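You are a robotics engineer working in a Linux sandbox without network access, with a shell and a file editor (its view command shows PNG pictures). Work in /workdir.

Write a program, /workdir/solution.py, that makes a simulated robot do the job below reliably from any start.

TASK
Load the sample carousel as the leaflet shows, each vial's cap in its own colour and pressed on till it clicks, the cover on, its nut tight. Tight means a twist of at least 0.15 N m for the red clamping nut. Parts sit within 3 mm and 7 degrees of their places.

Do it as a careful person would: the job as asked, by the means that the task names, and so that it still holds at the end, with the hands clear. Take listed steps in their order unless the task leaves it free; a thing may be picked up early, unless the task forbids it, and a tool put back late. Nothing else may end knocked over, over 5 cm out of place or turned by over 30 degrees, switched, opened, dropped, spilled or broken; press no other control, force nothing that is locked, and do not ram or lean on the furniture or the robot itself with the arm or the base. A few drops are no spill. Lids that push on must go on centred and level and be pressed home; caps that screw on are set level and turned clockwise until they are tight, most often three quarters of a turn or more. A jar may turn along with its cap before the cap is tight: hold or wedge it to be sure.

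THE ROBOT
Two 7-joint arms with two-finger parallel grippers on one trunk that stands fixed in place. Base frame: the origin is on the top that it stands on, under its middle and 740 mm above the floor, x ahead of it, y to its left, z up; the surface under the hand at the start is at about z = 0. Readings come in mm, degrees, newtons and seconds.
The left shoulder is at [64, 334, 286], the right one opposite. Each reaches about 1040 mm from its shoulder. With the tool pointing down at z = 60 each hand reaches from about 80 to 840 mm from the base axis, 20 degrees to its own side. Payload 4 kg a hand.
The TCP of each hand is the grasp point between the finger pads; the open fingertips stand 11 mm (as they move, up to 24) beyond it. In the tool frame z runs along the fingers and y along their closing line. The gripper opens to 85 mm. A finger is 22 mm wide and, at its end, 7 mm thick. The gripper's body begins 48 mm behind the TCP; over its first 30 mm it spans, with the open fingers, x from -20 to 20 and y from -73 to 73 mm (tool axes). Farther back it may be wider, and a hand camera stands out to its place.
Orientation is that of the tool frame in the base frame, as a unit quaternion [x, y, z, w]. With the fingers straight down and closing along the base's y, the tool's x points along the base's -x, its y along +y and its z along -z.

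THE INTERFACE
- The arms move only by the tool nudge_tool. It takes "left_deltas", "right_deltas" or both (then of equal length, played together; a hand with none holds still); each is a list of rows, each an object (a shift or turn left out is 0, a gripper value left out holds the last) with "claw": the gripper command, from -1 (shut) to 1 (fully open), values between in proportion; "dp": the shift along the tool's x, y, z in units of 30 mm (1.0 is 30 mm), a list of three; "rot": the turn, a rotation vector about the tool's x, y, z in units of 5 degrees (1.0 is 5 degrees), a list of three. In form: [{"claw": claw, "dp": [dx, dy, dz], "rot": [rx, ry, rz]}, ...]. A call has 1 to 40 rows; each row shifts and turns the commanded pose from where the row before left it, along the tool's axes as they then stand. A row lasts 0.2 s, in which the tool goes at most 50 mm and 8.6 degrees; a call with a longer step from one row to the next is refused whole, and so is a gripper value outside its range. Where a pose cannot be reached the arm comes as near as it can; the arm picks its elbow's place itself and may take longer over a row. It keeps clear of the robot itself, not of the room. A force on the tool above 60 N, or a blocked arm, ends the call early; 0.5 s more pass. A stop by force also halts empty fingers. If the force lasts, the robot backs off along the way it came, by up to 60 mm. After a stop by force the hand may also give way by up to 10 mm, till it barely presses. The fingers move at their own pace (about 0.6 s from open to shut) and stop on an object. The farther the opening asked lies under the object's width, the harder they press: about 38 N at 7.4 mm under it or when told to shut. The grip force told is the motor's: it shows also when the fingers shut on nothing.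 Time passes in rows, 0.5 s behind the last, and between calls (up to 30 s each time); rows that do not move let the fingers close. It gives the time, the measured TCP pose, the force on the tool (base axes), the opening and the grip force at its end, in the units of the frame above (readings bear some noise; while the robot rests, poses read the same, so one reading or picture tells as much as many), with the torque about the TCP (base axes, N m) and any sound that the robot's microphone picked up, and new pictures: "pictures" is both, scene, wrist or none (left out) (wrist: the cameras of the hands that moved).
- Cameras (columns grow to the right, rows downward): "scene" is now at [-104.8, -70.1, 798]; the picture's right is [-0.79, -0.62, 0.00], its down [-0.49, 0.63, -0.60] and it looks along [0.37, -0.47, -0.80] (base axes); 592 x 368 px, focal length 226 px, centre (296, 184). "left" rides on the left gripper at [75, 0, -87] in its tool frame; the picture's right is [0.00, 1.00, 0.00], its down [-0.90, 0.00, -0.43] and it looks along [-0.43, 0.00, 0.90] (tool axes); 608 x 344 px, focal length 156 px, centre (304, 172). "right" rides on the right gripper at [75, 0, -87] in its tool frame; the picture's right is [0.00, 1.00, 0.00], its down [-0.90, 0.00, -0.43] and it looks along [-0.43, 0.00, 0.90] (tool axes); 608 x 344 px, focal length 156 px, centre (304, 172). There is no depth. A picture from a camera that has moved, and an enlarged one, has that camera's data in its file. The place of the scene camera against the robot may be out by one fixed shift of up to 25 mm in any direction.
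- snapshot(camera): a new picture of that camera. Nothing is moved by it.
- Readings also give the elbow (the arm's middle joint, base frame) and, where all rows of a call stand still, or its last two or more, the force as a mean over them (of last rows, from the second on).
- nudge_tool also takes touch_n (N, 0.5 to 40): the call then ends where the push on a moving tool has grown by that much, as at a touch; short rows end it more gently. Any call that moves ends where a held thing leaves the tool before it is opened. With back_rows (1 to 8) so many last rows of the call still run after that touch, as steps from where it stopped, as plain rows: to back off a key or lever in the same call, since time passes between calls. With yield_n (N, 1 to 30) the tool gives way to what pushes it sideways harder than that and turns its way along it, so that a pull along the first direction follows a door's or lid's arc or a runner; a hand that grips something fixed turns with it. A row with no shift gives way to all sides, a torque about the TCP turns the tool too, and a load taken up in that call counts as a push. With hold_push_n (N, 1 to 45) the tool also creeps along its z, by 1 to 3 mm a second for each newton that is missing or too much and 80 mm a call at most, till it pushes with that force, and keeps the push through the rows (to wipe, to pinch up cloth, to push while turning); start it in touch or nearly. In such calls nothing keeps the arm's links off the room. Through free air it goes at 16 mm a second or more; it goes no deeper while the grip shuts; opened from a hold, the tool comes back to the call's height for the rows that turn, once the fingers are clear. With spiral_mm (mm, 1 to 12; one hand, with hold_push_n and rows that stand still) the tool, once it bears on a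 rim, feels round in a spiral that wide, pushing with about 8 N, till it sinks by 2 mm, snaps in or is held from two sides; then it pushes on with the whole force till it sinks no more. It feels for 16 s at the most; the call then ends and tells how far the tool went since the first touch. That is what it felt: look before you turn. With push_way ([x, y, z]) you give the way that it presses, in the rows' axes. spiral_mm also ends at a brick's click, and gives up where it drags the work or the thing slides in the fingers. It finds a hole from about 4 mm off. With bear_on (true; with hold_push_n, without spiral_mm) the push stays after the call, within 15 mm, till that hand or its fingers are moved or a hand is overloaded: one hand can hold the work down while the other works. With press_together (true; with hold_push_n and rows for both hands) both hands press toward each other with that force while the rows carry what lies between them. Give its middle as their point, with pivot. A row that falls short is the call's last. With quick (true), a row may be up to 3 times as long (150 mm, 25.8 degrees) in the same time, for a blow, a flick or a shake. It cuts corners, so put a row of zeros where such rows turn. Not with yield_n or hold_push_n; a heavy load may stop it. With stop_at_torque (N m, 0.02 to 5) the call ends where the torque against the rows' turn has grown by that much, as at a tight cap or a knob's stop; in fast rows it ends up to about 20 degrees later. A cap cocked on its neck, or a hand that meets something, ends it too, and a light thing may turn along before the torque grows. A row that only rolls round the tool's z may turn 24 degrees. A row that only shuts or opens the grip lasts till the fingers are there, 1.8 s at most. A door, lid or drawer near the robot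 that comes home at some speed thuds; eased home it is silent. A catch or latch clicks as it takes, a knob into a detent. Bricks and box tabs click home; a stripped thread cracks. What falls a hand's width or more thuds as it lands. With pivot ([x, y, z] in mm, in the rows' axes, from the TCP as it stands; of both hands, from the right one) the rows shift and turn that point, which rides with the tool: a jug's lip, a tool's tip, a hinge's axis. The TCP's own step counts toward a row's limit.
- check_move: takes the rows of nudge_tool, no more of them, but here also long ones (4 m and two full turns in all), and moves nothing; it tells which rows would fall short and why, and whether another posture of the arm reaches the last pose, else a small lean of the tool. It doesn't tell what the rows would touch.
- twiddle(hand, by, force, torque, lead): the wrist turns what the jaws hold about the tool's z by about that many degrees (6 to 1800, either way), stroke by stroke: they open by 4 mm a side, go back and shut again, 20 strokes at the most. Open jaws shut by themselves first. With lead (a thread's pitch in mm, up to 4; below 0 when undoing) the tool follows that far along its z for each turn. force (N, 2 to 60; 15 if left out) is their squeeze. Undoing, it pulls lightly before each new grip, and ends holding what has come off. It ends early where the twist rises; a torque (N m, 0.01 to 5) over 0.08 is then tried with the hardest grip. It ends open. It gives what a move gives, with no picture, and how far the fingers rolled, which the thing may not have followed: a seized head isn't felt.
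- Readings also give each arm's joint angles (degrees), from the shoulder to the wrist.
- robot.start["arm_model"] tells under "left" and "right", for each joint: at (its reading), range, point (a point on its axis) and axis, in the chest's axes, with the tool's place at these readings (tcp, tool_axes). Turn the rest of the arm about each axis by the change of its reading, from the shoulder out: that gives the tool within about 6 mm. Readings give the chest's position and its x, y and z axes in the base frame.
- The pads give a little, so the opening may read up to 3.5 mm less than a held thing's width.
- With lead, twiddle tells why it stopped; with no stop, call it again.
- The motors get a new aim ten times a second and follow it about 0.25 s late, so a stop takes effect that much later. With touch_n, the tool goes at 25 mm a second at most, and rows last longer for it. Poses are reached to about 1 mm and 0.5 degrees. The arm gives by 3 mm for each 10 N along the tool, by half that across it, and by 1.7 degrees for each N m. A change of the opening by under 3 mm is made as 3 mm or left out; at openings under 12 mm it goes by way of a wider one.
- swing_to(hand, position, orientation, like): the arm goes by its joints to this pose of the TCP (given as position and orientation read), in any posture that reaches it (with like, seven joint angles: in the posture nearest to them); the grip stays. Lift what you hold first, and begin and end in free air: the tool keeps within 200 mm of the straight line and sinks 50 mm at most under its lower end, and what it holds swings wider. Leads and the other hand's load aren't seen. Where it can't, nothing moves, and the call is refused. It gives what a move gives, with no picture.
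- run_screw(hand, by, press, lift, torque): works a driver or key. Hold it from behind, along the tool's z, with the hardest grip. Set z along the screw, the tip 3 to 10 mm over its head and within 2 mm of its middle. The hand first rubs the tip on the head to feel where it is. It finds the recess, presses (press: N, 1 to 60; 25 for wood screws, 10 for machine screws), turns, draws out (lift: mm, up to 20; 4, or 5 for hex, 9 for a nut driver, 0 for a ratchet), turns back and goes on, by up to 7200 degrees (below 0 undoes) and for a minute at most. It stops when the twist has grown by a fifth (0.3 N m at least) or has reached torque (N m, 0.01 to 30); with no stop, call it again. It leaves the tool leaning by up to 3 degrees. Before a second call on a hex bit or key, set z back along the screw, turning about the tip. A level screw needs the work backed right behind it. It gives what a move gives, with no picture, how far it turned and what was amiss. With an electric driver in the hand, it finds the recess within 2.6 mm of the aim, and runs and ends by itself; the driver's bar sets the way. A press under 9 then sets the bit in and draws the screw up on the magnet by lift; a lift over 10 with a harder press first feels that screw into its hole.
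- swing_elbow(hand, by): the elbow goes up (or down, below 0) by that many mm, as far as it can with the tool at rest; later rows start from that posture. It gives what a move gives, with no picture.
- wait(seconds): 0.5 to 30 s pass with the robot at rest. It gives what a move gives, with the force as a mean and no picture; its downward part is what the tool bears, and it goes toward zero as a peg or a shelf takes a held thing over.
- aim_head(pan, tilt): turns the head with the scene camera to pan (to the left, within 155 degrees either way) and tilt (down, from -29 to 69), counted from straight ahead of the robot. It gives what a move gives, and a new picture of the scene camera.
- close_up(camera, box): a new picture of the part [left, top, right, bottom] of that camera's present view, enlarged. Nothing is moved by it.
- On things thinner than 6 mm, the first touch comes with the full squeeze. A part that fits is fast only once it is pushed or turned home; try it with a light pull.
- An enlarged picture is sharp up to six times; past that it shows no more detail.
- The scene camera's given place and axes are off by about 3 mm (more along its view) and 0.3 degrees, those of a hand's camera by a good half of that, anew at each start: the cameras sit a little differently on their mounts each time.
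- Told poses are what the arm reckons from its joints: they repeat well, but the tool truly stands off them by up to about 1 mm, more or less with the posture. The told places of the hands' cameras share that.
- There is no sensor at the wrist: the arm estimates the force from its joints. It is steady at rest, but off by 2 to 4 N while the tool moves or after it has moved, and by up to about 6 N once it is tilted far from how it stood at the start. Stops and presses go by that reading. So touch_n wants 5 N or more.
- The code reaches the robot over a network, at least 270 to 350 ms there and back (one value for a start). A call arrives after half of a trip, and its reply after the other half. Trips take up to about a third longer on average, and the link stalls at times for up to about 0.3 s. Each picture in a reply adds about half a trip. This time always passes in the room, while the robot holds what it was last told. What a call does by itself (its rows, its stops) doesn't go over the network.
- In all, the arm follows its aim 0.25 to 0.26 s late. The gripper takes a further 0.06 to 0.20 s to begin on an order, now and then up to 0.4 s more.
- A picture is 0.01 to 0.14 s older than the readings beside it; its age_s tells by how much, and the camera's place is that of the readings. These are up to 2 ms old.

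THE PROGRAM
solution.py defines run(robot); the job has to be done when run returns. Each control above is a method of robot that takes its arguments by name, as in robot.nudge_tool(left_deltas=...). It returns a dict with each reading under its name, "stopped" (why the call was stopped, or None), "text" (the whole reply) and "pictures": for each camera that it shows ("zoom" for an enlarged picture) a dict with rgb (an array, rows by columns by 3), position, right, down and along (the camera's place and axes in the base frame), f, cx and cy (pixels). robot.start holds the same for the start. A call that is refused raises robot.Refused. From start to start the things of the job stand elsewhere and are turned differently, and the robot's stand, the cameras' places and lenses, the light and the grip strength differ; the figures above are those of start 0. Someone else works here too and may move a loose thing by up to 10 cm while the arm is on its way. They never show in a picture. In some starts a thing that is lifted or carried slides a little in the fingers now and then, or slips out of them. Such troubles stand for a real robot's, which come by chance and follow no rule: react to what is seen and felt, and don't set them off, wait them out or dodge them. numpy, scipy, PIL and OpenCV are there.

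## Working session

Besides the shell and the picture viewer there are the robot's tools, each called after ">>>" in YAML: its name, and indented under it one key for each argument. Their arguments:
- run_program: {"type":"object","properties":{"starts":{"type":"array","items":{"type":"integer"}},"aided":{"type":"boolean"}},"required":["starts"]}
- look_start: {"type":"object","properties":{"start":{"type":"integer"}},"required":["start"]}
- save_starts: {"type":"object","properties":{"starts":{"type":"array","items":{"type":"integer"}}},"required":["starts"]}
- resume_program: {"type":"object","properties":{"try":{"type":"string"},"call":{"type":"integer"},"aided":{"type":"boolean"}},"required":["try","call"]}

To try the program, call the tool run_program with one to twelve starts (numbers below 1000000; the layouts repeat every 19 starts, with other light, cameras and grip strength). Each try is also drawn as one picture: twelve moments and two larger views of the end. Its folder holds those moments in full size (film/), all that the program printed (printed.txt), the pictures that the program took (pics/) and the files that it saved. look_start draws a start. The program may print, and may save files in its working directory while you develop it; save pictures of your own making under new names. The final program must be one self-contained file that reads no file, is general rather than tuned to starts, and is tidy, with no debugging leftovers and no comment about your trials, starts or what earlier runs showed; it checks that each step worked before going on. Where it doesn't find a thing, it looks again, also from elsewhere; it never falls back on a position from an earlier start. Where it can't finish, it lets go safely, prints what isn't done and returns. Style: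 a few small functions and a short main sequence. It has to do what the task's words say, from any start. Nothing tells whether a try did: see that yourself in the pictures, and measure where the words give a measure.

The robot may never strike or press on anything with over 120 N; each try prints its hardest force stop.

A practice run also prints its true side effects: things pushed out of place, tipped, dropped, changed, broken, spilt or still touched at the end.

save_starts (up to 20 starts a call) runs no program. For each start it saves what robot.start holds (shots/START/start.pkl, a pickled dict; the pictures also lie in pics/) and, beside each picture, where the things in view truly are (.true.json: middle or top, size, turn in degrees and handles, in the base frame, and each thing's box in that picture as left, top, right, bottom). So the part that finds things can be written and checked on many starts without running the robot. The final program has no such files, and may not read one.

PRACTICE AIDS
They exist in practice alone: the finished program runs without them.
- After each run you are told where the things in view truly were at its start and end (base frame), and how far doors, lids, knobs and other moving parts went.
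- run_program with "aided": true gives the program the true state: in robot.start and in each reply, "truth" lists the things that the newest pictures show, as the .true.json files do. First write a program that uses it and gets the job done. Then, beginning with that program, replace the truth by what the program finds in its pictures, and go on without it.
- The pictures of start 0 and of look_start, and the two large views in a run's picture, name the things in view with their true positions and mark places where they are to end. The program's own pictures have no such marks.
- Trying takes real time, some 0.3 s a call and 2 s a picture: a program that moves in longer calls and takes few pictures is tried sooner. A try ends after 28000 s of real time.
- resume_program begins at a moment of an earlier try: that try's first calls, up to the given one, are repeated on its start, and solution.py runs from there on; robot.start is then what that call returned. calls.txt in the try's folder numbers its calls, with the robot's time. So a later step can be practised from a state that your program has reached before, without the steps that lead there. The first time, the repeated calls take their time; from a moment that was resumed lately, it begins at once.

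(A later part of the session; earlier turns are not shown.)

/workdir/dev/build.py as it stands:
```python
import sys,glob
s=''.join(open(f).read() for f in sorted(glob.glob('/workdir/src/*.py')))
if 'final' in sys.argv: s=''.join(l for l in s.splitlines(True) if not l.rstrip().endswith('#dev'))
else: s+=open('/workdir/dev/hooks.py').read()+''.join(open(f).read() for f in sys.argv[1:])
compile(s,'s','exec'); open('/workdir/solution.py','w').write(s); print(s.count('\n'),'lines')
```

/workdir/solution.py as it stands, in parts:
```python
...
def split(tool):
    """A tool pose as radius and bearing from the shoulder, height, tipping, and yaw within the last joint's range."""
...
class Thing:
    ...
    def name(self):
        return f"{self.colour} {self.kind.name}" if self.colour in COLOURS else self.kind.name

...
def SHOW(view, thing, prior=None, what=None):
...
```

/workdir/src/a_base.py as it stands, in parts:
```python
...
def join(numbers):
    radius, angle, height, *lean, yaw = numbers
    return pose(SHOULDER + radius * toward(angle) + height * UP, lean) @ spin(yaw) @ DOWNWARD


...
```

View /workdir/pics/m.png

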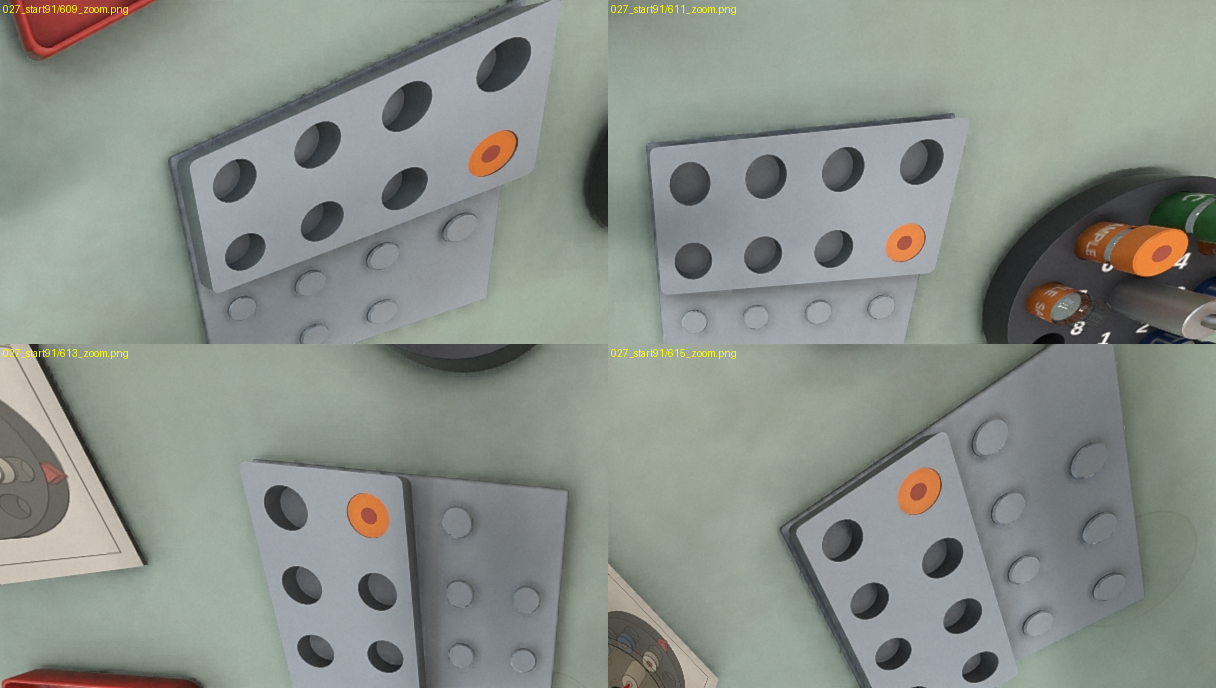

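```bash
cd /workdir && python dev/build.py final && python - <<'E'
import ast,re
src=open('solution.py').read(); t=ast.parse(src)
names=[n.id for n in ast.walk(t) if isinstance(n,ast.Name) and isinstance(n.ctx,ast.Load)]+[n.attr for n in ast.walk(t) if isinstance(n,ast.Attribute) and isinstance(n.ctx,ast.Load)]
for n in ast.walk(t):
    if isinstance(n,(ast.FunctionDef,ast.ClassDef)) and n.name not in names and not n.name.startswith('__'): print('unused def',n.name)
    if isinstance(n,(ast.Import,ast.ImportFrom)):
        for a in n.names:
            if (a.asname or a.name) not in names: print('unused import',a.name)
    if isinstance(n,ast.FunctionDef):
        st={m.id for m in ast.walk(n) if isinstance(m,ast.Name) and isinstance(m.ctx,ast.Store)}|{a.arg for a in n.args.args}
        ld={m.id for m in ast.walk(n) if isinstance(m,ast.Name) and isinstance(m.ctx,ast.Load)}
        if st-ld-{'_','self'}: print(n.name,'unused',st-ld-{'_','self'})
for n in t.body:
    if isinstance(n,ast.Assign):
        for m in ast.walk(n.targets[0]):
            if isinstance(m,ast.Name) and m.id not in names: print('unused const',m.id)
print(len(src.splitlines()), re.findall(r'NOTE|SHOW|#dev|truth|open\(|pickle',src))
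print([l for l in src.splitlines() if '#' in l and '-----' not in l])
E
python - <<'E'
import glob,re,collections
c=collections.Counter(); k=collections.defaultdict(list)
for f in sorted(glob.glob('/workdir/runs/03[24]_*/log.txt')):
    n=0;cur=None;row=[]
    for l in open(f):
        if '=====' in l or 'END' in l:
            if cur and n: k[cur].append(n); row.append(n) if cur=='cap_vial' else None
            cur=l.split('===== ')[-1].split()[0]; n=0
        if ' lower ' in l: n+=1
    print(f.split('/')[-2],row)
for a,b in k.items(): print(a,sorted(collections.Counter(b).items()))
E
```

```text
1378 lines
unused import least_squares
unused def run
outline unused {'eye'}
outline unused {'eye'}
1378 []
['# The leaflet: colours of holes 1 to 7, counter-clockwise from the red pointer.', '# The nut counts as tight at this twist (N m) in one stroke, or at that in two running; 0.15 is asked.', "# Tints are (log red/green, log blue/green), counted from the bench's own tint.", '    if thing.name == "white vial":  # Its print has the stronger edges, but only the label\'s own end its warm tint.', "# Where the whole bench is looked at from: radius and bearing from the shoulder, and the hand's turn.", "# What it is worth to keep none, one or more of the room's margins.", '    if held.kind is CAP:  # Glare may wash out the colour of its top, so the last fit goes by edges alone.', "    if abs(pitch_of(held)) < 100:  # Seen from its open end, a part's outline says little about its pitch.", "# By how much a thing's aim is shifted, try after try, as long as it meets a rim."]
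032_start100 [1, 2, 1, 4, 1, 1, 1]
032_start101 [2, 1, 1, 1, 1, 1, 1]
032_start102 [1, 2, 1, 1, 1, 1, 1]
032_start103 [1, 1, 3, 1, 1, 1, 1]
032_start92 [1, 1, 1, 2, 1, 1, 1]
032_start93 [1, 1, 3, 1, 1, 1, 1]
032_start94 [1, 1, 1, 1, 1, 2, 1]
032_start95 [1, 1, 1, 1, 1, 2, 1]
032_start96 [1]
032_start97 [1, 1, 1, 1, 1, 1, 1]
032_start98 [1, 1, 2, 1, 1, 1, 1]
032_start99 [1, 1, 1, 2, 3, 1, 1]
034_start104 [1, 9, 4, 1, 1, 1, 1]
034_start105 [1, 1, 1, 1, 1, 2, 1]
034_start106 [1, 1, 1, 1, 1, 1, 1]
034_start107 [1, 3, 1, 1, 1, 2, 1]
034_start108 [1, 1, 1, 1, 2, 2, 1]
034_start109 [1, 1, 1, 1, 1, 1, 1]
034_start111 [1, 1, 2, 1, 4, 1, 1]
034_start112 [1, 1, 1, 2, 1, 1, 1]
034_start113 [1, 1, 1, 1, 2, 1, 2]
034_start114 [2, 1, 1, 4, 2, 1, 1]
034_start115 [1, 1, 1, 2, 1, 2, 1]
034_start116 [3, 1, 1, 2, 1, 2, 1]
load_vial [(1, 167), (2, 1)]
cap_vial [(1, 130), (2, 22), (3, 5), (4, 4), (9, 1)]
fit_cover [(1, 23)]
fit_nut [(1, 23)]
```

```bash
cd /workdir && sed -i '/^from scipy.optimize import least_squares$/d' src/a_base.py && grep -n least_squares -r src dev/hooks.py; python dev/build.py final && python -c "import solution" && cp solution.py dev/final_035.py
```

```text
1377 lines
```

>>> run_program:
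  starts: [117,118,119,120,121,122,123,124,125,126,127,128]

```text
start 117: the program ran to its end; ended at 1096 s after 601 calls; force stops 0; side effects: none; picture: runs/035_start117/film.png
truly, at the start (base frame, mm): sample carousel middle [483.0, -564.0, 50.0], turned -145.0 degrees; white vial middle [342.0, -384.0, 30.0], turned -45.0 degrees; blue vial middle [224.0, -352.0, 24.0], turned -158.0 degrees; blue vial middle [373.0, -415.0, 30.0], turned -45.0 degrees; orange vial middle [261.0, -249.0, 24.0], turned 76.0 degrees; green vial middle [436.0, -414.0, 30.0], turned -45.0 degrees; orange vial middle [374.0, -351.0, 30.0], turned -45.0 degrees; orange vial middle [356.0, -502.0, 30.0], turned -178.0 degrees; carousel cover middle [622.0, -712.0, 23.0], turned 125.0 degrees; white snap cap middle [339.0, -449.0, 12.0], turned 135.0 degrees; blue snap cap middle [203.0, -401.0, 6.0], turned 99.0 degrees; blue snap cap middle [308.0, -418.0, 12.0], turned 135.0 degrees; orange snap cap middle [295.0, -517.0, 6.0], turned -82.0 degrees; green snap cap middle [276.0, -449.0, 12.0], turned 135.0 degrees; orange snap cap middle [276.0, -387.0, 12.0], turned 135.0 degrees; orange snap cap middle [261.0, -319.0, 6.0], turned 63.0 degrees
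truly, at the end (base frame, mm): sample carousel middle [484.0, -565.0, 50.0], turned -145.0 degrees; white vial middle [458.0, -527.0, 31.0], turned -93.0 degrees; blue vial middle [436.0, -561.0, 31.0], turned 69.0 degrees; blue vial middle [445.0, -599.0, 31.0], turned 31.0 degrees; green vial middle [517.0, -612.0, 31.0], turned -38.0 degrees; orange vial middle [530.0, -540.0, 31.0], turned -147.0 degrees; orange vial middle [539.0, -579.0, 31.0], turned 57.0 degrees; carousel cover middle [487.0, -569.0, 69.0], turned 125.0 degrees; white snap cap middle [458.0, -527.0, 51.0], turned 150.0 degrees; blue snap cap middle [445.0, -599.0, 51.0], turned -165.0 degrees; blue snap cap middle [436.0, -561.0, 51.0], turned -90.0 degrees; orange snap cap middle [530.0, -540.0, 51.0], turned 95.0 degrees; green snap cap middle [517.0, -612.0, 51.0], turned -84.0 degrees; orange snap cap middle [539.0, -579.0, 51.0], turned -51.0 degrees; orange snap cap middle [478.0, -620.0, 51.0], turned 27.0 degrees; red clamping nut middle [487.0, -570.0, 96.0], turned 136.0 degrees

start 118: the program ran to its end; ended at 1002 s after 604 calls; force stops 0; side effects: none; picture: runs/035_start118/film.png
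truly, at the start (base frame, mm): sample carousel middle [563.0, -590.0, 50.0], turned -129.0 degrees; white vial middle [377.0, -419.0, 30.0], turned -45.0 degrees; blue vial middle [378.0, -356.0, 30.0], turned -45.0 degrees; blue vial middle [408.0, -450.0, 30.0], turned -45.0 degrees; orange vial middle [359.0, -297.0, 24.0], turned 109.0 degrees; green vial middle [472.0, -449.0, 30.0], turned -45.0 degrees; orange vial middle [409.0, -387.0, 30.0], turned -45.0 degrees; orange vial middle [441.0, -418.0, 30.0], turned -45.0 degrees; carousel cover middle [639.0, -794.0, 23.0], turned 146.0 degrees; white snap cap middle [364.0, -510.0, 12.0], turned 40.0 degrees; blue snap cap middle [253.0, -426.0, 6.0], turned 77.0 degrees; blue snap cap middle [333.0, -432.0, 12.0], turned -132.0 degrees; orange snap cap middle [327.0, -543.0, 9.0], turned 76.0 degrees; green snap cap middle [312.0, -484.0, 12.0], turned 135.0 degrees; orange snap cap middle [293.0, -389.0, 6.0], turned 71.0 degrees; orange snap cap middle [314.0, -336.0, 6.0], turned 142.0 degrees
truly, at the end (base frame, mm): sample carousel middle [564.0, -591.0, 50.0], turned -129.0 degrees; white vial middle [529.0, -561.0, 31.0], turned -71.0 degrees; blue vial middle [536.0, -634.0, 31.0], turned 49.0 degrees; blue vial middle [517.0, -600.0, 31.0], turned -5.0 degrees; orange vial middle [602.0, -555.0, 31.0], turned 13.0 degrees; green vial middle [609.0, -628.0, 31.0], turned 153.0 degrees; orange vial middle [574.0, -646.0, 31.0], turned 78.0 degrees; orange vial middle [621.0, -590.0, 31.0], turned -171.0 degrees; carousel cover middle [569.0, -595.0, 69.0], turned 161.0 degrees; white snap cap middle [529.0, -561.0, 51.0], turned -49.0 degrees; blue snap cap middle [536.0, -634.0, 51.0], turned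 -148.0 degrees; blue snap cap middle [517.0, -600.0, 51.0], turned -146.0 degrees; orange snap cap middle [602.0, -555.0, 51.0], turned 108.0 degrees; green snap cap middle [609.0, -628.0, 51.0], turned -75.0 degrees; orange snap cap middle [621.0, -590.0, 51.0], turned -23.0 degrees; orange snap cap middle [574.0, -646.0, 51.0], turned 8.0 degrees

start 119: the program ran to its end; ended at 1254 s after 712 calls; force stops 0; side effects: none; picture: runs/035_start119/film.png
truly, at the start (base frame, mm): sample carousel middle [512.0, -629.0, 50.0], turned 36.0 degrees; white vial middle [255.0, -406.0, 24.0], turned 54.0 degrees; blue vial middle [378.0, -356.0, 30.0], turned -45.0 degrees; blue vial middle [408.0, -450.0, 30.0], turned -45.0 degrees; orange vial middle [346.0, -388.0, 30.0], turned -45.0 degrees; green vial middle [516.0, -410.0, 11.0], turned -48.0 degrees; orange vial middle [302.0, -359.0, 24.0], turned -38.0 degrees; orange vial middle [441.0, -418.0, 30.0], turned -45.0 degrees; carousel cover middle [670.0, -761.0, 23.0], turned 124.0 degrees; white snap cap middle [374.0, -484.0, 12.0], turned 135.0 degrees; blue snap cap middle [256.0, -467.0, 10.0], turned 105.0 degrees; blue snap cap middle [356.0, -294.0, 6.0], turned 87.0 degrees; orange snap cap middle [343.0, -515.0, 12.0], turned 135.0 degrees; green snap cap middle [365.0, -559.0, 12.0], turned 73.0 degrees; orange snap cap middle [312.0, -422.0, 12.0], turned 135.0 degrees; orange snap cap middle [405.0, -515.0, 12.0], turned 135.0 degrees
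truly, at the end (base frame, mm): sample carousel middle [513.0, -629.0, 50.0], turned 37.0 degrees; white vial middle [541.0, -666.0, 31.0], turned 165.0 degrees; blue vial middle [560.0, -631.0, 31.0], turned 163.0 degrees; blue vial middle [551.0, -593.0, 31.0], turned -166.0 degrees; orange vial middle [468.0, -656.0, 31.0], turned 38.0 degrees; green vial middle [478.0, -582.0, 31.0], turned -32.0 degrees; orange vial middle [516.0, -572.0, 31.0], turned -103.0 degrees; orange vial middle [458.0, -617.0, 31.0], turned -12.0 degrees; carousel cover middle [509.0, -624.0, 69.0], turned 125.0 degrees; white snap cap middle [541.0, -666.0, 51.0], turned -149.0 degrees; blue snap cap middle [551.0, -593.0, 51.0], turned -19.0 degrees; blue snap cap middle [560.0, -631.0, 51.0], turned -86.0 degrees; orange snap cap middle [458.0, -617.0, 51.0], turned 104.0 degrees; green snap cap middle [478.0, -582.0, 51.0], turned 159.0 degrees; orange snap cap middle [468.0, -656.0, 51.0], turned 151.0 degrees; orange snap cap middle [516.0, -572.0, 51.0], turned 13.0 degrees
Trouble: the blue cap is not rightly between the fingers.

start 120: the program ran to its end; ended at 1113 s after 633 calls; force stops 0; side effects: none; picture: runs/035_start120/film.png
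truly, at the start (base frame, mm): sample carousel middle [513.0, -617.0, 50.0], turned -143.0 degrees; white vial middle [377.0, -419.0, 30.0], turned -45.0 degrees; blue vial middle [378.0, -356.0, 30.0], turned -45.0 degrees; blue vial middle [408.0, -450.0, 30.0], turned -45.0 degrees; orange vial middle [346.0, -388.0, 30.0], turned -45.0 degrees; green vial middle [510.0, -404.0, 11.0], turned 139.0 degrees; orange vial middle [409.0, -387.0, 30.0], turned -45.0 degrees; orange vial middle [282.0, -369.0, 24.0], turned 135.0 degrees; carousel cover middle [686.0, -756.0, 23.0], turned 125.0 degrees; white snap cap middle [351.0, -495.0, 12.0], turned 46.0 degrees; blue snap cap middle [298.0, -526.0, 6.0], turned -144.0 degrees; blue snap cap middle [313.0, -326.0, 6.0], turned 94.0 degrees; orange snap cap middle [380.0, -558.0, 12.0], turned -93.0 degrees; green snap cap middle [247.0, -476.0, 6.0], turned 4.0 degrees; orange snap cap middle [312.0, -422.0, 12.0], turned 135.0 degrees; orange snap cap middle [241.0, -408.0, 6.0], turned 7.0 degrees
truly, at the end (base frame, mm): sample carousel middle [513.0, -617.0, 50.0], turned -143.0 degrees; white vial middle [485.0, -580.0, 31.0], turned -95.0 degrees; blue vial middle [475.0, -653.0, 31.0], turned 36.0 degrees; blue vial middle [465.0, -615.0, 31.0], turned -11.0 degrees; orange vial middle [568.0, -630.0, 31.0], turned 175.0 degrees; green vial middle [548.0, -664.0, 31.0], turned 46.0 degrees; orange vial middle [558.0, -591.0, 31.0], turned -143.0 degrees; carousel cover middle [517.0, -623.0, 69.0], turned 125.0 degrees; white snap cap middle [485.0, -580.0, 51.0], turned -62.0 degrees; blue snap cap middle [465.0, -615.0, 51.0], turned -176.0 degrees; blue snap cap middle [475.0, -653.0, 51.0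], turned 156.0 degrees; orange snap cap middle [568.0, -630.0, 51.0], turned 177.0 degrees; green snap cap middle [548.0, -664.0, 51.0], turned -19.0 degrees; orange snap cap middle [558.0, -591.0, 51.0], turned 0.0 degrees; orange snap cap middle [509.0, -674.0, 51.0], turned -15.0 degrees; red clamping nut middle [517.0, -622.0, 96.0], turned 104.0 degrees
Trouble: the nut is not where it was.

start 121: the program ran to its end; ended at 1037 s after 640 calls; force stops 0; side effects: none; picture: runs/035_start121/film.png
truly, at the start (base frame, mm): sample carousel middle [531.0, -600.0, 50.0], turned -47.0 degrees; white vial middle [377.0, -419.0, 30.0], turned -45.0 degrees; blue vial middle [378.0, -356.0, 30.0], turned -45.0 degrees; blue vial middle [408.0, -450.0, 30.0], turned -45.0 degrees; orange vial middle [354.0, -319.0, 24.0], turned 104.0 degrees; green vial middle [472.0, -449.0, 30.0], turned -45.0 degrees; orange vial middle [275.0, -371.0, 24.0], turned 81.0 degrees; orange vial middle [441.0, -418.0, 30.0], turned -45.0 degrees; carousel cover middle [679.0, -739.0, 23.0], turned 146.0 degrees; white snap cap middle [374.0, -484.0, 12.0], turned 135.0 degrees; blue snap cap middle [374.0, -596.0, 6.0], turned -106.0 degrees; blue snap cap middle [343.0, -453.0, 12.0], turned 135.0 degrees; orange snap cap middle [343.0, -515.0, 12.0], turned 135.0 degrees; green snap cap middle [253.0, -443.0, 10.0], turned 1.0 degrees; orange snap cap middle [312.0, -422.0, 12.0], turned 135.0 degrees; orange snap cap middle [405.0, -515.0, 12.0], turned 135.0 degrees
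truly, at the end (base frame, mm): sample carousel middle [532.0, -601.0, 50.0], turned -47.0 degrees; white vial middle [497.0, -632.0, 31.0], turned 9.0 degrees; blue vial middle [534.0, -649.0, 31.0], turned 98.0 degrees; blue vial middle [571.0, -635.0, 31.0], turned 136.0 degrees; orange vial middle [538.0, -545.0, 31.0], turned 45.0 degrees; green vial middle [574.0, -562.0, 31.0], turned -128.0 degrees; orange vial middle [588.0, -599.0, 31.0], turned -54.0 degrees; orange vial middle [500.0, -558.0, 31.0], turned -46.0 degrees; carousel cover middle [536.0, -597.0, 69.0], turned 147.0 degrees; white snap cap middle [497.0, -632.0, 51.0], turned 132.0 degrees; blue snap cap middle [571.0, -635.0, 51.0], turned 149.0 degrees; blue snap cap middle [534.0, -649.0, 51.0], turned -84.0 degrees; orange snap cap middle [538.0, -545.0, 51.0], turned 24.0 degrees; green snap cap middle [574.0, -562.0, 51.0], turned -14.0 degrees; orange snap cap middle [500.0, -558.0, 51.0], turned 66.0 degrees; orange snap cap middle [588.0, -599.0, 51.0], turned -57.0 degrees

start 122: the program ran to its end; ended at 1102 s after 635 calls; force stops 0; side effects: none; picture: runs/035_start122/film.png
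truly, at the start (base frame, mm): sample carousel middle [490.0, -645.0, 50.0], turned -142.0 degrees; white vial middle [377.0, -419.0, 30.0], turned -45.0 degrees; blue vial middle [378.0, -356.0, 30.0], turned -45.0 degrees; blue vial middle [330.0, -339.0, 24.0], turned -1.0 degrees; orange vial middle [346.0, -388.0, 30.0], turned -45.0 degrees; green vial middle [472.0, -449.0, 30.0], turned -45.0 degrees; orange vial middle [355.0, -292.0, 24.0], turned -100.0 degrees; orange vial middle [441.0, -418.0, 30.0], turned -45.0 degrees; carousel cover middle [680.0, -756.0, 23.0], turned 123.0 degrees; white snap cap middle [374.0, -484.0, 12.0], turned 135.0 degrees; blue snap cap middle [241.0, -433.0, 6.0], turned -107.0 degrees; blue snap cap middle [343.0, -453.0, 12.0], turned 135.0 degrees; orange snap cap middle [361.0, -578.0, 9.0], turned 139.0 degrees; green snap cap middle [312.0, -484.0, 12.0], turned 135.0 degrees; orange snap cap middle [270.0, -385.0, 6.0], turned 4.0 degrees; orange snap cap middle [405.0, -515.0, 12.0], turned 135.0 degrees
truly, at the end (base frame, mm): sample carousel middle [491.0, -645.0, 50.0], turned -145.0 degrees; white vial middle [465.0, -607.0, 31.0], turned -79.0 degrees; blue vial middle [443.0, -641.0, 31.0], turned -17.0 degrees; blue vial middle [452.0, -680.0, 31.0], turned 92.0 degrees; orange vial middle [537.0, -620.0, 31.0], turned -144.0 degrees; green vial middle [524.0, -694.0, 31.0], turned 128.0 degrees; orange vial middle [485.0, -702.0, 31.0], turned -4.0 degrees; orange vial middle [546.0, -659.0, 31.0], turned 165.0 degrees; carousel cover middle [495.0, -651.0, 69.0], turned 113.0 degrees; white snap cap middle [465.0, -607.0, 51.0], turned 39.0 degrees; blue snap cap middle [443.0, -641.0, 51.0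], turned -74.0 degrees; blue snap cap middle [452.0, -680.0, 51.0], turned 147.0 degrees; orange snap cap middle [537.0, -620.0, 51.0], turned 158.0 degrees; green snap cap middle [524.0, -694.0, 51.0], turned -90.0 degrees; orange snap cap middle [485.0, -702.0, 51.0], turned 122.0 degrees; orange snap cap middle [546.0, -659.0, 51.0], turned -61.0 degrees

start 123: the program ran to its end; ended at 1227 s after 684 calls; force stops 0; side effects: none; picture: runs/035_start123/film.png
truly, at the start (base frame, mm): sample carousel middle [518.0, -600.0, 50.0], turned 66.0 degrees; white vial middle [377.0, -419.0, 30.0], turned -45.0 degrees; blue vial middle [378.0, -356.0, 30.0], turned -45.0 degrees; blue vial middle [408.0, -450.0, 30.0], turned -45.0 degrees; orange vial middle [346.0, -388.0, 30.0], turned -45.0 degrees; green vial middle [380.0, -548.0, 30.0], turned -82.0 degrees; orange vial middle [254.0, -392.0, 24.0], turned 166.0 degrees; orange vial middle [441.0, -418.0, 30.0], turned -45.0 degrees; carousel cover middle [679.0, -751.0, 23.0], turned 134.0 degrees; white snap cap middle [343.0, -296.0, 6.0], turned -36.0 degrees; blue snap cap middle [255.0, -455.0, 11.0], turned 2.0 degrees; blue snap cap middle [343.0, -453.0, 12.0], turned 135.0 degrees; orange snap cap middle [343.0, -515.0, 12.0], turned 135.0 degrees; green snap cap middle [304.0, -530.0, 6.0], turned 46.0 degrees; orange snap cap middle [312.0, -422.0, 12.0], turned 135.0 degrees; orange snap cap middle [286.0, -354.0, 6.0], turned 68.0 degrees
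truly, at the end (base frame, mm): sample carousel middle [518.0, -600.0, 50.0], turned 68.0 degrees; white vial middle [561.0, -618.0, 31.0], turned 147.0 degrees; blue vial middle [561.0, -579.0, 31.0], turned -165.0 degrees; blue vial middle [533.0, -550.0, 31.0], turned -119.0 degrees; orange vial middle [465.0, -618.0, 31.0], turned 26.0 degrees; green vial middle [464.0, -578.0, 31.0], turned -49.0 degrees; orange vial middle [492.0, -550.0, 31.0], turned 161.0 degrees; orange vial middle [493.0, -646.0, 31.0], turned 69.0 degrees; carousel cover middle [513.0, -598.0, 69.0], turned 135.0 degrees; white snap cap middle [561.0, -618.0, 51.0], turned 146.0 degrees; blue snap cap middle [533.0, -550.0, 51.0], turned -1.0 degrees; blue snap cap middle [561.0, -579.0, 51.0], turned 121.0 degrees; orange snap cap middle [492.0, -550.0, 51.0], turned 49.0 degrees; green snap cap middle [464.0, -578.0, 51.0], turned -9.0 degrees; orange snap cap middle [493.0, -646.0, 51.0], turned -179.0 degrees; orange snap cap middle [465.0, -618.0, 51.0], turned 75.0 degrees
Trouble: the white cap has met nothing at its place.
Trouble: the orange cap is not rightly between the fingers.

start 124: the program ran to its end; ended at 1113 s after 619 calls; force stops 0; side effects: none; picture: runs/035_start124/film.png
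truly, at the start (base frame, mm): sample carousel middle [489.0, -503.0, 50.0], turned -114.0 degrees; white vial middle [282.0, -215.0, 24.0], turned 90.0 degrees; blue vial middle [299.0, -302.0, 30.0], turned -44.0 degrees; blue vial middle [330.0, -396.0, 30.0], turned -44.0 degrees; orange vial middle [267.0, -335.0, 30.0], turned -44.0 degrees; green vial middle [394.0, -394.0, 30.0], turned -44.0 degrees; orange vial middle [331.0, -332.0, 30.0], turned -44.0 degrees; orange vial middle [362.0, -363.0, 30.0], turned -44.0 degrees; carousel cover middle [627.0, -668.0, 23.0], turned 141.0 degrees; white snap cap middle [297.0, -430.0, 12.0], turned 136.0 degrees; blue snap cap middle [203.0, -400.0, 12.0], turned 136.0 degrees; blue snap cap middle [190.0, -346.0, 6.0], turned 47.0 degrees; orange snap cap middle [307.0, -525.0, 9.0], turned 158.0 degrees; green snap cap middle [163.0, -377.0, 6.0], turned 45.0 degrees; orange snap cap middle [246.0, -250.0, 6.0], turned 46.0 degrees; orange snap cap middle [328.0, -461.0, 12.0], turned 136.0 degrees
truly, at the end (base frame, mm): sample carousel middle [490.0, -503.0, 50.0], turned -113.0 degrees; blue vial middle [475.0, -552.0, 31.0], turned -38.0 degrees; blue vial middle [447.0, -524.0, 31.0], turned 5.0 degrees; orange vial middle [543.0, -486.0, 31.0], turned -172.0 degrees; green vial middle [543.0, -526.0, 31.0], turned 153.0 degrees; orange vial middle [516.0, -458.0, 31.0], turned -116.0 degrees; orange vial middle [514.0, -554.0, 31.0], turned -69.0 degrees; carousel cover middle [495.0, -505.0, 69.0], turned 147.0 degrees; white snap cap middle [448.0, -484.0, 51.0], turned 86.0 degrees; blue snap cap middle [447.0, -524.0, 51.0], turned 165.0 degrees; blue snap cap middle [475.0, -552.0, 51.0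], turned 16.0 degrees; orange snap cap middle [516.0, -458.0, 51.0], turned 127.0 degrees; green snap cap middle [543.0, -526.0, 51.0], turned 114.0 degrees; orange snap cap middle [514.0, -554.0, 51.0], turned 15.0 degrees; orange snap cap middle [543.0, -486.0, 51.0], turned -39.0 degrees; red clamping nut middle [495.0, -505.0, 96.0], turned 117.0 degrees

start 125: the program ran to its end; ended at 1101 s after 637 calls; force stops 0; side effects: none; picture: runs/035_start125/film.png
truly, at the start (base frame, mm): sample carousel middle [465.0, -665.0, 50.0], turned -125.0 degrees; white vial middle [377.0, -419.0, 30.0], turned -45.0 degrees; blue vial middle [426.0, -317.0, 11.0], turned 138.0 degrees; blue vial middle [408.0, -450.0, 30.0], turned -45.0 degrees; orange vial middle [345.0, -309.0, 24.0], turned 117.0 degrees; green vial middle [472.0, -449.0, 30.0], turned -45.0 degrees; orange vial middle [307.0, -333.0, 24.0], turned 126.0 degrees; orange vial middle [441.0, -418.0, 30.0], turned -45.0 degrees; carousel cover middle [663.0, -762.0, 23.0], turned 143.0 degrees; white snap cap middle [374.0, -484.0, 12.0], turned 135.0 degrees; blue snap cap middle [281.0, -453.0, 12.0], turned 135.0 degrees; blue snap cap middle [343.0, -453.0, 12.0], turned 135.0 degrees; orange snap cap middle [357.0, -552.0, 12.0], turned -132.0 degrees; green snap cap middle [302.0, -511.0, 11.0], turned 95.0 degrees; orange snap cap middle [291.0, -404.0, 11.0], turned -84.0 degrees; orange snap cap middle [405.0, -516.0, 12.0], turned 135.0 degrees
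truly, at the end (base frame, mm): sample carousel middle [465.0, -666.0, 50.0], turned -125.0 degrees; white vial middle [428.0, -640.0, 31.0], turned -69.0 degrees; blue vial middle [440.0, -711.0, 31.0], turned 62.0 degrees; blue vial middle [419.0, -678.0, 31.0], turned 7.0 degrees; orange vial middle [521.0, -660.0, 31.0], turned -21.0 degrees; green vial middle [512.0, -699.0, 31.0], turned 152.0 degrees; orange vial middle [500.0, -627.0, 31.0], turned 29.0 degrees; orange vial middle [479.0, -720.0, 31.0], turned -72.0 degrees; carousel cover middle [470.0, -669.0, 69.0], turned 131.0 degrees; white snap cap middle [428.0, -640.0, 51.0], turned 54.0 degrees; blue snap cap middle [419.0, -678.0, 51.0], turned 120.0 degrees; blue snap cap middle [440.0, -711.0, 51.0], turned 168.0 degrees; orange snap cap middle [479.0, -720.0, 51.0], turned -164.0 degrees; green snap cap middle [512.0, -699.0, 51.0], turned 34.0 degrees; orange snap cap middle [500.0, -627.0, 51.0], turned 177.0 degrees; orange snap cap middle [521.0, -660.0, 51.0], turned -45.0 degrees

start 126: the program ran to its end; ended at 980 s after 585 calls; force stops 0; side effects: none; picture: runs/035_start126/film.png
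truly, at the start (base frame, mm): sample carousel middle [555.0, -579.0, 50.0], turned -128.0 degrees; white vial middle [377.0, -419.0, 30.0], turned -45.0 degrees; blue vial middle [378.0, -356.0, 30.0], turned -45.0 degrees; blue vial middle [408.0, -450.0, 30.0], turned -45.0 degrees; orange vial middle [274.0, -380.0, 24.0], turned -39.0 degrees; green vial middle [472.0, -449.0, 30.0], turned -45.0 degrees; orange vial middle [409.0, -387.0, 30.0], turned -45.0 degrees; orange vial middle [441.0, -418.0, 30.0], turned -45.0 degrees; carousel cover middle [670.0, -733.0, 23.0], turned 137.0 degrees; white snap cap middle [374.0, -484.0, 12.0], turned 135.0 degrees; blue snap cap middle [281.0, -453.0, 12.0], turned 135.0 degrees; blue snap cap middle [343.0, -453.0, 12.0], turned 135.0 degrees; orange snap cap middle [339.0, -554.0, 10.0], turned -23.0 degrees; green snap cap middle [312.0, -484.0, 12.0], turned 135.0 degrees; orange snap cap middle [345.0, -317.0, 6.0], turned -164.0 degrees; orange snap cap middle [405.0, -515.0, 12.0], turned 135.0 degrees
truly, at the end (base frame, mm): sample carousel middle [555.0, -579.0, 50.0], turned -128.0 degrees; white vial middle [519.0, -551.0, 31.0], turned -80.0 degrees; blue vial middle [509.0, -590.0, 31.0], turned 0.0 degrees; blue vial middle [528.0, -624.0, 31.0], turned 40.0 degrees; green vial middle [601.0, -615.0, 31.0], turned 149.0 degrees; orange vial middle [612.0, -577.0, 31.0], turned 178.0 degrees; orange vial middle [592.0, -542.0, 31.0], turned -133.0 degrees; carousel cover middle [560.0, -583.0, 69.0], turned 143.0 degrees; white snap cap middle [519.0, -551.0, 51.0], turned 54.0 degrees; blue snap cap middle [509.0, -590.0, 51.0], turned 165.0 degrees; blue snap cap middle [528.0, -624.0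, 51.0], turned 168.0 degrees; orange snap cap middle [592.0, -542.0, 51.0], turned -154.0 degrees; green snap cap middle [601.0, -615.0, 51.0], turned -90.0 degrees; orange snap cap middle [567.0, -634.0, 51.0], turned 0.0 degrees; orange snap cap middle [612.0, -577.0, 51.0], turned -45.0 degrees; red clamping nut middle [560.0, -583.0, 96.0], turned -54.0 degrees

start 127: the program ran to its end; ended at 1164 s after 667 calls; force stops 0; side effects: none; picture: runs/035_start127/film.png
truly, at the start (base frame, mm): sample carousel middle [502.0, -623.0, 50.0], turned -51.0 degrees; white vial middle [377.0, -419.0, 30.0], turned -45.0 degrees; blue vial middle [295.0, -361.0, 24.0], turned 176.0 degrees; blue vial middle [414.0, -502.0, 27.0], turned 97.0 degrees; orange vial middle [346.0, -388.0, 30.0], turned -45.0 degrees; green vial middle [471.0, -449.0, 30.0], turned -45.0 degrees; orange vial middle [412.0, -307.0, 11.0], turned 132.0 degrees; orange vial middle [441.0, -418.0, 30.0], turned -45.0 degrees; carousel cover middle [648.0, -771.0, 23.0], turned 141.0 degrees; white snap cap middle [374.0, -484.0, 12.0], turned 135.0 degrees; blue snap cap middle [244.0, -446.0, 9.0], turned -22.0 degrees; blue snap cap middle [344.0, -331.0, 6.0], turned 45.0 degrees; orange snap cap middle [378.0, -579.0, 10.0], turned 14.0 degrees; green snap cap middle [312.0, -484.0, 12.0], turned 135.0 degrees; orange snap cap middle [312.0, -422.0, 12.0], turned 135.0 degrees; orange snap cap middle [250.0, -391.0, 6.0], turned 125.0 degrees
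truly, at the end (base frame, mm): sample carousel middle [503.0, -624.0, 50.0], turned -51.0 degrees; white vial middle [467.0, -653.0, 31.0], turned 0.0 degrees; blue vial middle [502.0, -671.0, 31.0], turned 134.0 degrees; blue vial middle [540.0, -661.0, 31.0], turned 38.0 degrees; orange vial middle [560.0, -626.0, 31.0], turned 170.0 degrees; green vial middle [548.0, -587.0, 31.0], turned -137.0 degrees; orange vial middle [475.0, -579.0, 31.0], turned 153.0 degrees; orange vial middle [514.0, -568.0, 31.0], turned -97.0 degrees; carousel cover middle [507.0, -620.0, 69.0], turned 141.0 degrees; white snap cap middle [467.0, -653.0, 51.0], turned 126.0 degrees; blue snap cap middle [502.0, -671.0, 51.0], turned -27.0 degrees; blue snap cap middle [540.0, -661.0, 51.0], turned 90.0 degrees; orange snap cap middle [475.0, -579.0, 51.0], turned 66.0 degrees; green snap cap middle [548.0, -587.0, 51.0], turned 15.0 degrees; orange snap cap middle [514.0, -568.0, 51.0], turned 3.0 degrees; orange snap cap middle [560.0, -626.0, 51.0], turned -10.0 degrees

start 128: the program ran to its end; ended at 1132 s after 650 calls; force stops 0; side effects: none; picture: runs/035_start128/film.png
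truly, at the start (base frame, mm): sample carousel middle [526.0, -602.0, 50.0], turned 97.0 degrees; white vial middle [254.0, -390.0, 24.0], turned -97.0 degrees; blue vial middle [299.0, -348.0, 24.0], turned -65.0 degrees; blue vial middle [408.0, -450.0, 30.0], turned -45.0 degrees; orange vial middle [346.0, -388.0, 30.0], turned -45.0 degrees; green vial middle [472.0, -449.0, 30.0], turned -45.0 degrees; orange vial middle [409.0, -387.0, 30.0], turned -45.0 degrees; orange vial middle [441.0, -418.0, 30.0], turned -45.0 degrees; carousel cover middle [702.0, -766.0, 23.0], turned 109.0 degrees; white snap cap middle [374.0, -484.0, 12.0], turned 135.0 degrees; blue snap cap middle [253.0, -449.0, 10.0], turned 33.0 degrees; blue snap cap middle [343.0, -453.0, 12.0], turned 135.0 degrees; orange snap cap middle [294.0, -509.0, 10.0], turned -117.0 degrees; green snap cap middle [366.0, -550.0, 12.0], turned 131.0 degrees; orange snap cap middle [312.0, -422.0, 12.0], turned 135.0 degrees; orange snap cap middle [352.0, -327.0, 6.0], turned -142.0 degrees
truly, at the end (base frame, mm): sample carousel middle [526.0, -602.0, 50.0], turned 97.0 degrees; white vial middle [572.0, -596.0, 31.0], turned 122.0 degrees; blue vial middle [515.0, -551.0, 31.0], turned -118.0 degrees; blue vial middle [553.0, -561.0, 31.0], turned -149.0 degrees; orange vial middle [488.0, -643.0, 31.0], turned 52.0 degrees; green vial middle [469.0, -609.0, 31.0], turned 14.0 degrees; orange vial middle [480.0, -570.0, 31.0], turned -45.0 degrees; orange vial middle [526.0, -654.0, 31.0], turned -70.0 degrees; carousel cover middle [521.0, -603.0, 69.0], turned 110.0 degrees; white snap cap middle [572.0, -596.0, 51.0], turned 120.0 degrees; blue snap cap middle [515.0, -551.0, 51.0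], turned 66.0 degrees; blue snap cap middle [553.0, -561.0, 51.0], turned 150.0 degrees; orange snap cap middle [526.0, -654.0, 51.0], turned -60.0 degrees; green snap cap middle [469.0, -609.0, 51.0], turned 123.0 degrees; orange snap cap middle [480.0, -570.0, 51.0], turned -66.0 degrees; orange snap cap middle [488.0, -643.0, 51.0], turned -38.0 degrees
Trouble: the green cap is not rightly between the fingers.
```

```bash
cd /workdir; ls runs/035_start119 runs/035_start119/film; head -c 1500 runs/035_start119/calls.txt; echo; cat runs/035_start119/printed.txt | head
```

```text
runs/035_start119:
calls.txt
film
film.png
pics
printed.txt
solution.py

runs/035_start119/film:
00_0s.png
01_42s.png
02_90s.png
03_140s.png
04_200s.png
05_283s.png
06_439s.png
07_615s.png
08_798s.png
09_935s.png
10_1097s.png
11_1254s.png
1 1.7 s nudge_tool
2 3.2 s nudge_tool
3 7.7 s nudge_tool
4 8.0 s snapshot
5 10.7 s nudge_tool
6 11.0 s snapshot
7 14.4 s nudge_tool
8 14.8 s snapshot
9 18.0 s nudge_tool
10 18.4 s snapshot
11 21.4 s nudge_tool
12 21.9 s snapshot
13 24.6 s nudge_tool
14 24.9 s snapshot
15 28.0 s nudge_tool
16 28.3 s snapshot
17 34.1 s nudge_tool
18 34.5 s snapshot
19 37.6 s nudge_tool
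20 38.0 s snapshot
21 42.2 s nudge_tool
22 42.5 s close_up
23 46.2 s nudge_tool
24 46.5 s close_up
25 50.2 s nudge_tool
26 50.6 s close_up
27 54.3 s nudge_tool
28 54.6 s close_up
29 61.6 s nudge_tool
30 61.9 s close_up
31 65.9 s nudge_tool
32 66.2 s close_up
33 70.1 s nudge_tool
34 70.5 s close_up
35 77.3 s nudge_tool
36 77.6 s close_up
37 81.3 s nudge_tool
38 81.7 s close_up
39 85.1 s nudge_tool
40 85.4 s close_up
41 90.5 s nudge_tool
42 90.8 s close_up
43 94.1 s nudge_tool
44 94.5 s close_up
45 98.5 s nudge_tool
46 98.8 s close_up
47 107.4 s nudge_tool
48 107.8 s close_up
49 115.7 s nudge_tool
50 116.0 s close_up
51 119.8 s nudge_tool
52 120.2 s close_up
53 125.2 s check_move
54 131.1 s nudge_tool
55 132.8 s nudge_tool
56 133.1 s close_up
57 135.0 s nudge_tool
58 136.3 s nudge_tool
59 137.7 s nudge_tool
60 138.0 s close_up
61 138.5 s check_move
62 139.8 s nudge_tool
63 144.2 s nudge_tool
64 144.6 s close_up
65 148.5 s nudge_tool
66 148.8 s close_up
67 149.3 s close_up
68 150.6 s nudge_tool
69 151.6 s nudge_tool
70 154.2 s nudge_tool
71 155.5 s nudge_tool
72 156.8 s nudge_tool
73 157.2 s close_up
74 157.7 s clos
Trouble: the blue cap is not rightly between the fingers.
```

```bash
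cd /workdir && python - <<'E'
import cv2,glob,numpy as np
ims=[]
for s in range(117,129):
    f=sorted(glob.glob(f'runs/035_start{s}/pics/*_zoom.png'),key=lambda p:int(p.split('/')[-1].split('_')[0]))[-2]
    im=cv2.resize(cv2.imread(f),(400,226)); cv2.putText(im,str(s),(4,16),0,.6,(0,255,255),2); ims.append(im)
cv2.imwrite('pics/m.png',np.vstack([np.hstack(ims[i:i+4]) for i in (0,4,8)]))
E
```

```text
(no output)
```

View /workdir/pics/m.png

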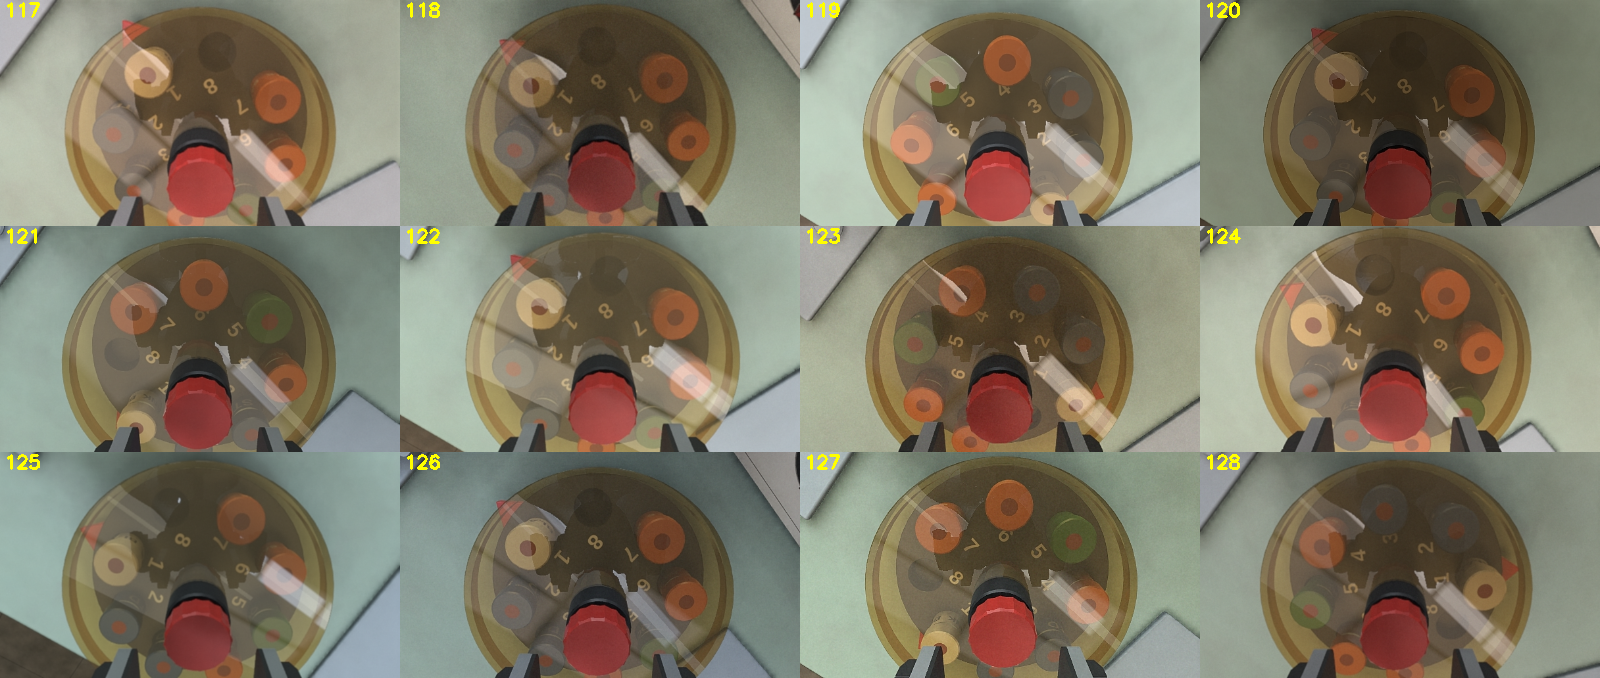

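```bash
cd /workdir && for s in 119 120 123 128; do echo == $s; grep snapshot runs/035_start$s/calls.txt | awk '$1>25{printf "%s ",$1}'; echo; done; python - <<'E'
import cv2,glob,numpy as np,re
rows=[]
for s in (119,123,128):
    calls=[l.split() for l in open(f'runs/035_start{s}/calls.txt')]
    snaps=[int(c[0]) for c in calls if c[-1]=='snapshot' and int(c[0])>25]
    firsts=[n for i,n in enumerate(snaps) if i==0 or n-snaps[i-1]>6]
    for n in firsts:
        print(s,n,[' '.join(c) for c in calls[n-12:n]])
    print(sorted(p.split('/')[-1] for p in glob.glob(f'runs/035_start{s}/pics/*_right.png'))[9:])
E
```

```text
== 119
281 283 285 287 289 291 293 295 297 542 544 546 548 550 552 554 556 558 
== 120
452 454 456 458 460 462 464 466 468 485 487 489 491 493 495 497 499 501 
== 123
242 244 246 248 250 252 254 256 258 412 414 416 418 420 422 424 426 428 525 527 529 531 533 535 537 539 541 
== 128
328 330 332 334 336 338 340 342 344 480 482 484 486 488 490 492 494 496 
119 281 ['270 461.6 s nudge_tool', '271 463.2 s nudge_tool', '272 463.6 s close_up', '273 466.9 s nudge_tool', '274 468.3 s nudge_tool', '275 469.8 s nudge_tool', '276 471.2 s nudge_tool', '277 472.5 s nudge_tool', '278 474.4 s nudge_tool', '279 475.6 s nudge_tool', '280 481.8 s nudge_tool', '281 482.1 s snapshot']
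119 542 ['531 891.1 s nudge_tool', '532 892.1 s nudge_tool', '533 896.4 s nudge_tool', '534 897.6 s nudge_tool', '535 899.1 s nudge_tool', '536 899.4 s close_up', '537 900.0 s close_up', '538 901.5 s nudge_tool', '539 903.3 s nudge_tool', '540 904.4 s nudge_tool', '541 908.6 s nudge_tool', '542 908.9 s snapshot']
['025_right.png', '320_right.png', '322_right.png', '325_right.png', '327_right.png', '329_right.png', '331_right.png', '333_right.png', '335_right.png', '337_right.png', '593_right.png', '595_right.png', '597_right.png', '599_right.png', '601_right.png', '603_right.png', '605_right.png', '608_right.png', '610_right.png']
123 242 ['231 390.9 s nudge_tool', '232 391.4 s check_move', '233 392.8 s nudge_tool', '234 397.7 s nudge_tool', '235 403.3 s nudge_tool', '236 404.6 s nudge_tool', '237 406.1 s nudge_tool', '238 407.6 s nudge_tool', '239 409.5 s nudge_tool', '240 410.7 s nudge_tool', '241 414.5 s nudge_tool', '242 414.9 s snapshot']
123 412 ['401 657.0 s nudge_tool', '402 658.6 s nudge_tool', '403 658.9 s close_up', '404 662.4 s nudge_tool', '405 663.9 s nudge_tool', '406 665.7 s nudge_tool', '407 667.2 s nudge_tool', '408 668.5 s nudge_tool', '409 670.4 s nudge_tool', '410 671.6 s nudge_tool', '411 677.0 s nudge_tool', '412 677.4 s snapshot']
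123 525 ['514 854.8 s nudge_tool', '515 855.9 s nudge_tool', '516 860.2 s nudge_tool', '517 861.9 s nudge_tool', '518 863.6 s nudge_tool', '519 864.0 s close_up', '520 864.6 s close_up', '521 866.2 s nudge_tool', '522 868.0 s nudge_tool', '523 869.2 s nudge_tool', '524 873.5 s nudge_tool', '525 873.8 s snapshot']
['025_right.png', '279_right.png', '281_right.png', '284_right.png', '286_right.png', '288_right.png', '290_right.png', '292_right.png', '294_right.png', '297_right.png', '458_right.png', '461_right.png', '463_right.png', '465_right.png', '467_right.png', '469_right.png', '471_right.png', '473_right.png', '475_right.png', '576_right.png', '578_right.png', '580_right.png', '582_right.png', '584_right.png', '587_right.png', '589_right.png', '591_right.png', '593_right.png']
128 328 ['317 513.9 s nudge_tool', '318 515.0 s nudge_tool', '319 515.3 s close_up', '320 518.5 s nudge_tool', '321 519.9 s nudge_tool', '322 521.3 s nudge_tool', '323 522.9 s nudge_tool', '324 524.3 s nudge_tool', '325 526.2 s nudge_tool', '326 527.3 s nudge_tool', '327 532.6 s nudge_tool', '328 533.0 s snapshot']
128 480 ['469 762.8 s nudge_tool', '470 763.8 s nudge_tool', '471 768.0 s nudge_tool', '472 769.9 s nudge_tool', '473 771.4 s nudge_tool', '474 771.7 s close_up', '475 772.2 s close_up', '476 773.9 s nudge_tool', '477 775.7 s nudge_tool', '478 776.8 s nudge_tool', '479 781.0 s nudge_tool', '480 781.4 s snapshot']
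['026_right.png', '370_right.png', '372_right.png', '374_right.png', '377_right.png', '379_right.png', '381_right.png', '383_right.png', '385_right.png', '387_right.png', '529_right.png', '531_right.png', '534_right.png', '536_right.png', '538_right.png', '540_right.png', '542_right.png', '544_right.png', '546_right.png']
```

```bash
cd /workdir && python - <<'E'
import cv2,glob,numpy as np,re
ims=[]
for s,n in ((119,320),(123,279),(123,458),(128,370)):
    fs=sorted(glob.glob(f'runs/035_start{s}/pics/*_zoom.png'),key=lambda p:int(p.split('/')[-1].split('_')[0]))
    num=lambda p:int(p.split('/')[-1].split('_')[0])
    before=[p for p in fs if num(p)<n][-2:]; after=[p for p in fs if num(p)>n][:2]
    for p in before+after:
        im=cv2.resize(cv2.imread(p),(456,258)); cv2.putText(im,f'{s} {num(p)}',(4,16),0,.6,(0,255,255),2); ims.append(im)
cv2.imwrite('pics/m.png',np.vstack([np.hstack(ims[i:i+4]) for i in (0,4,8,12)]))
E
```

```text
(no output)
```

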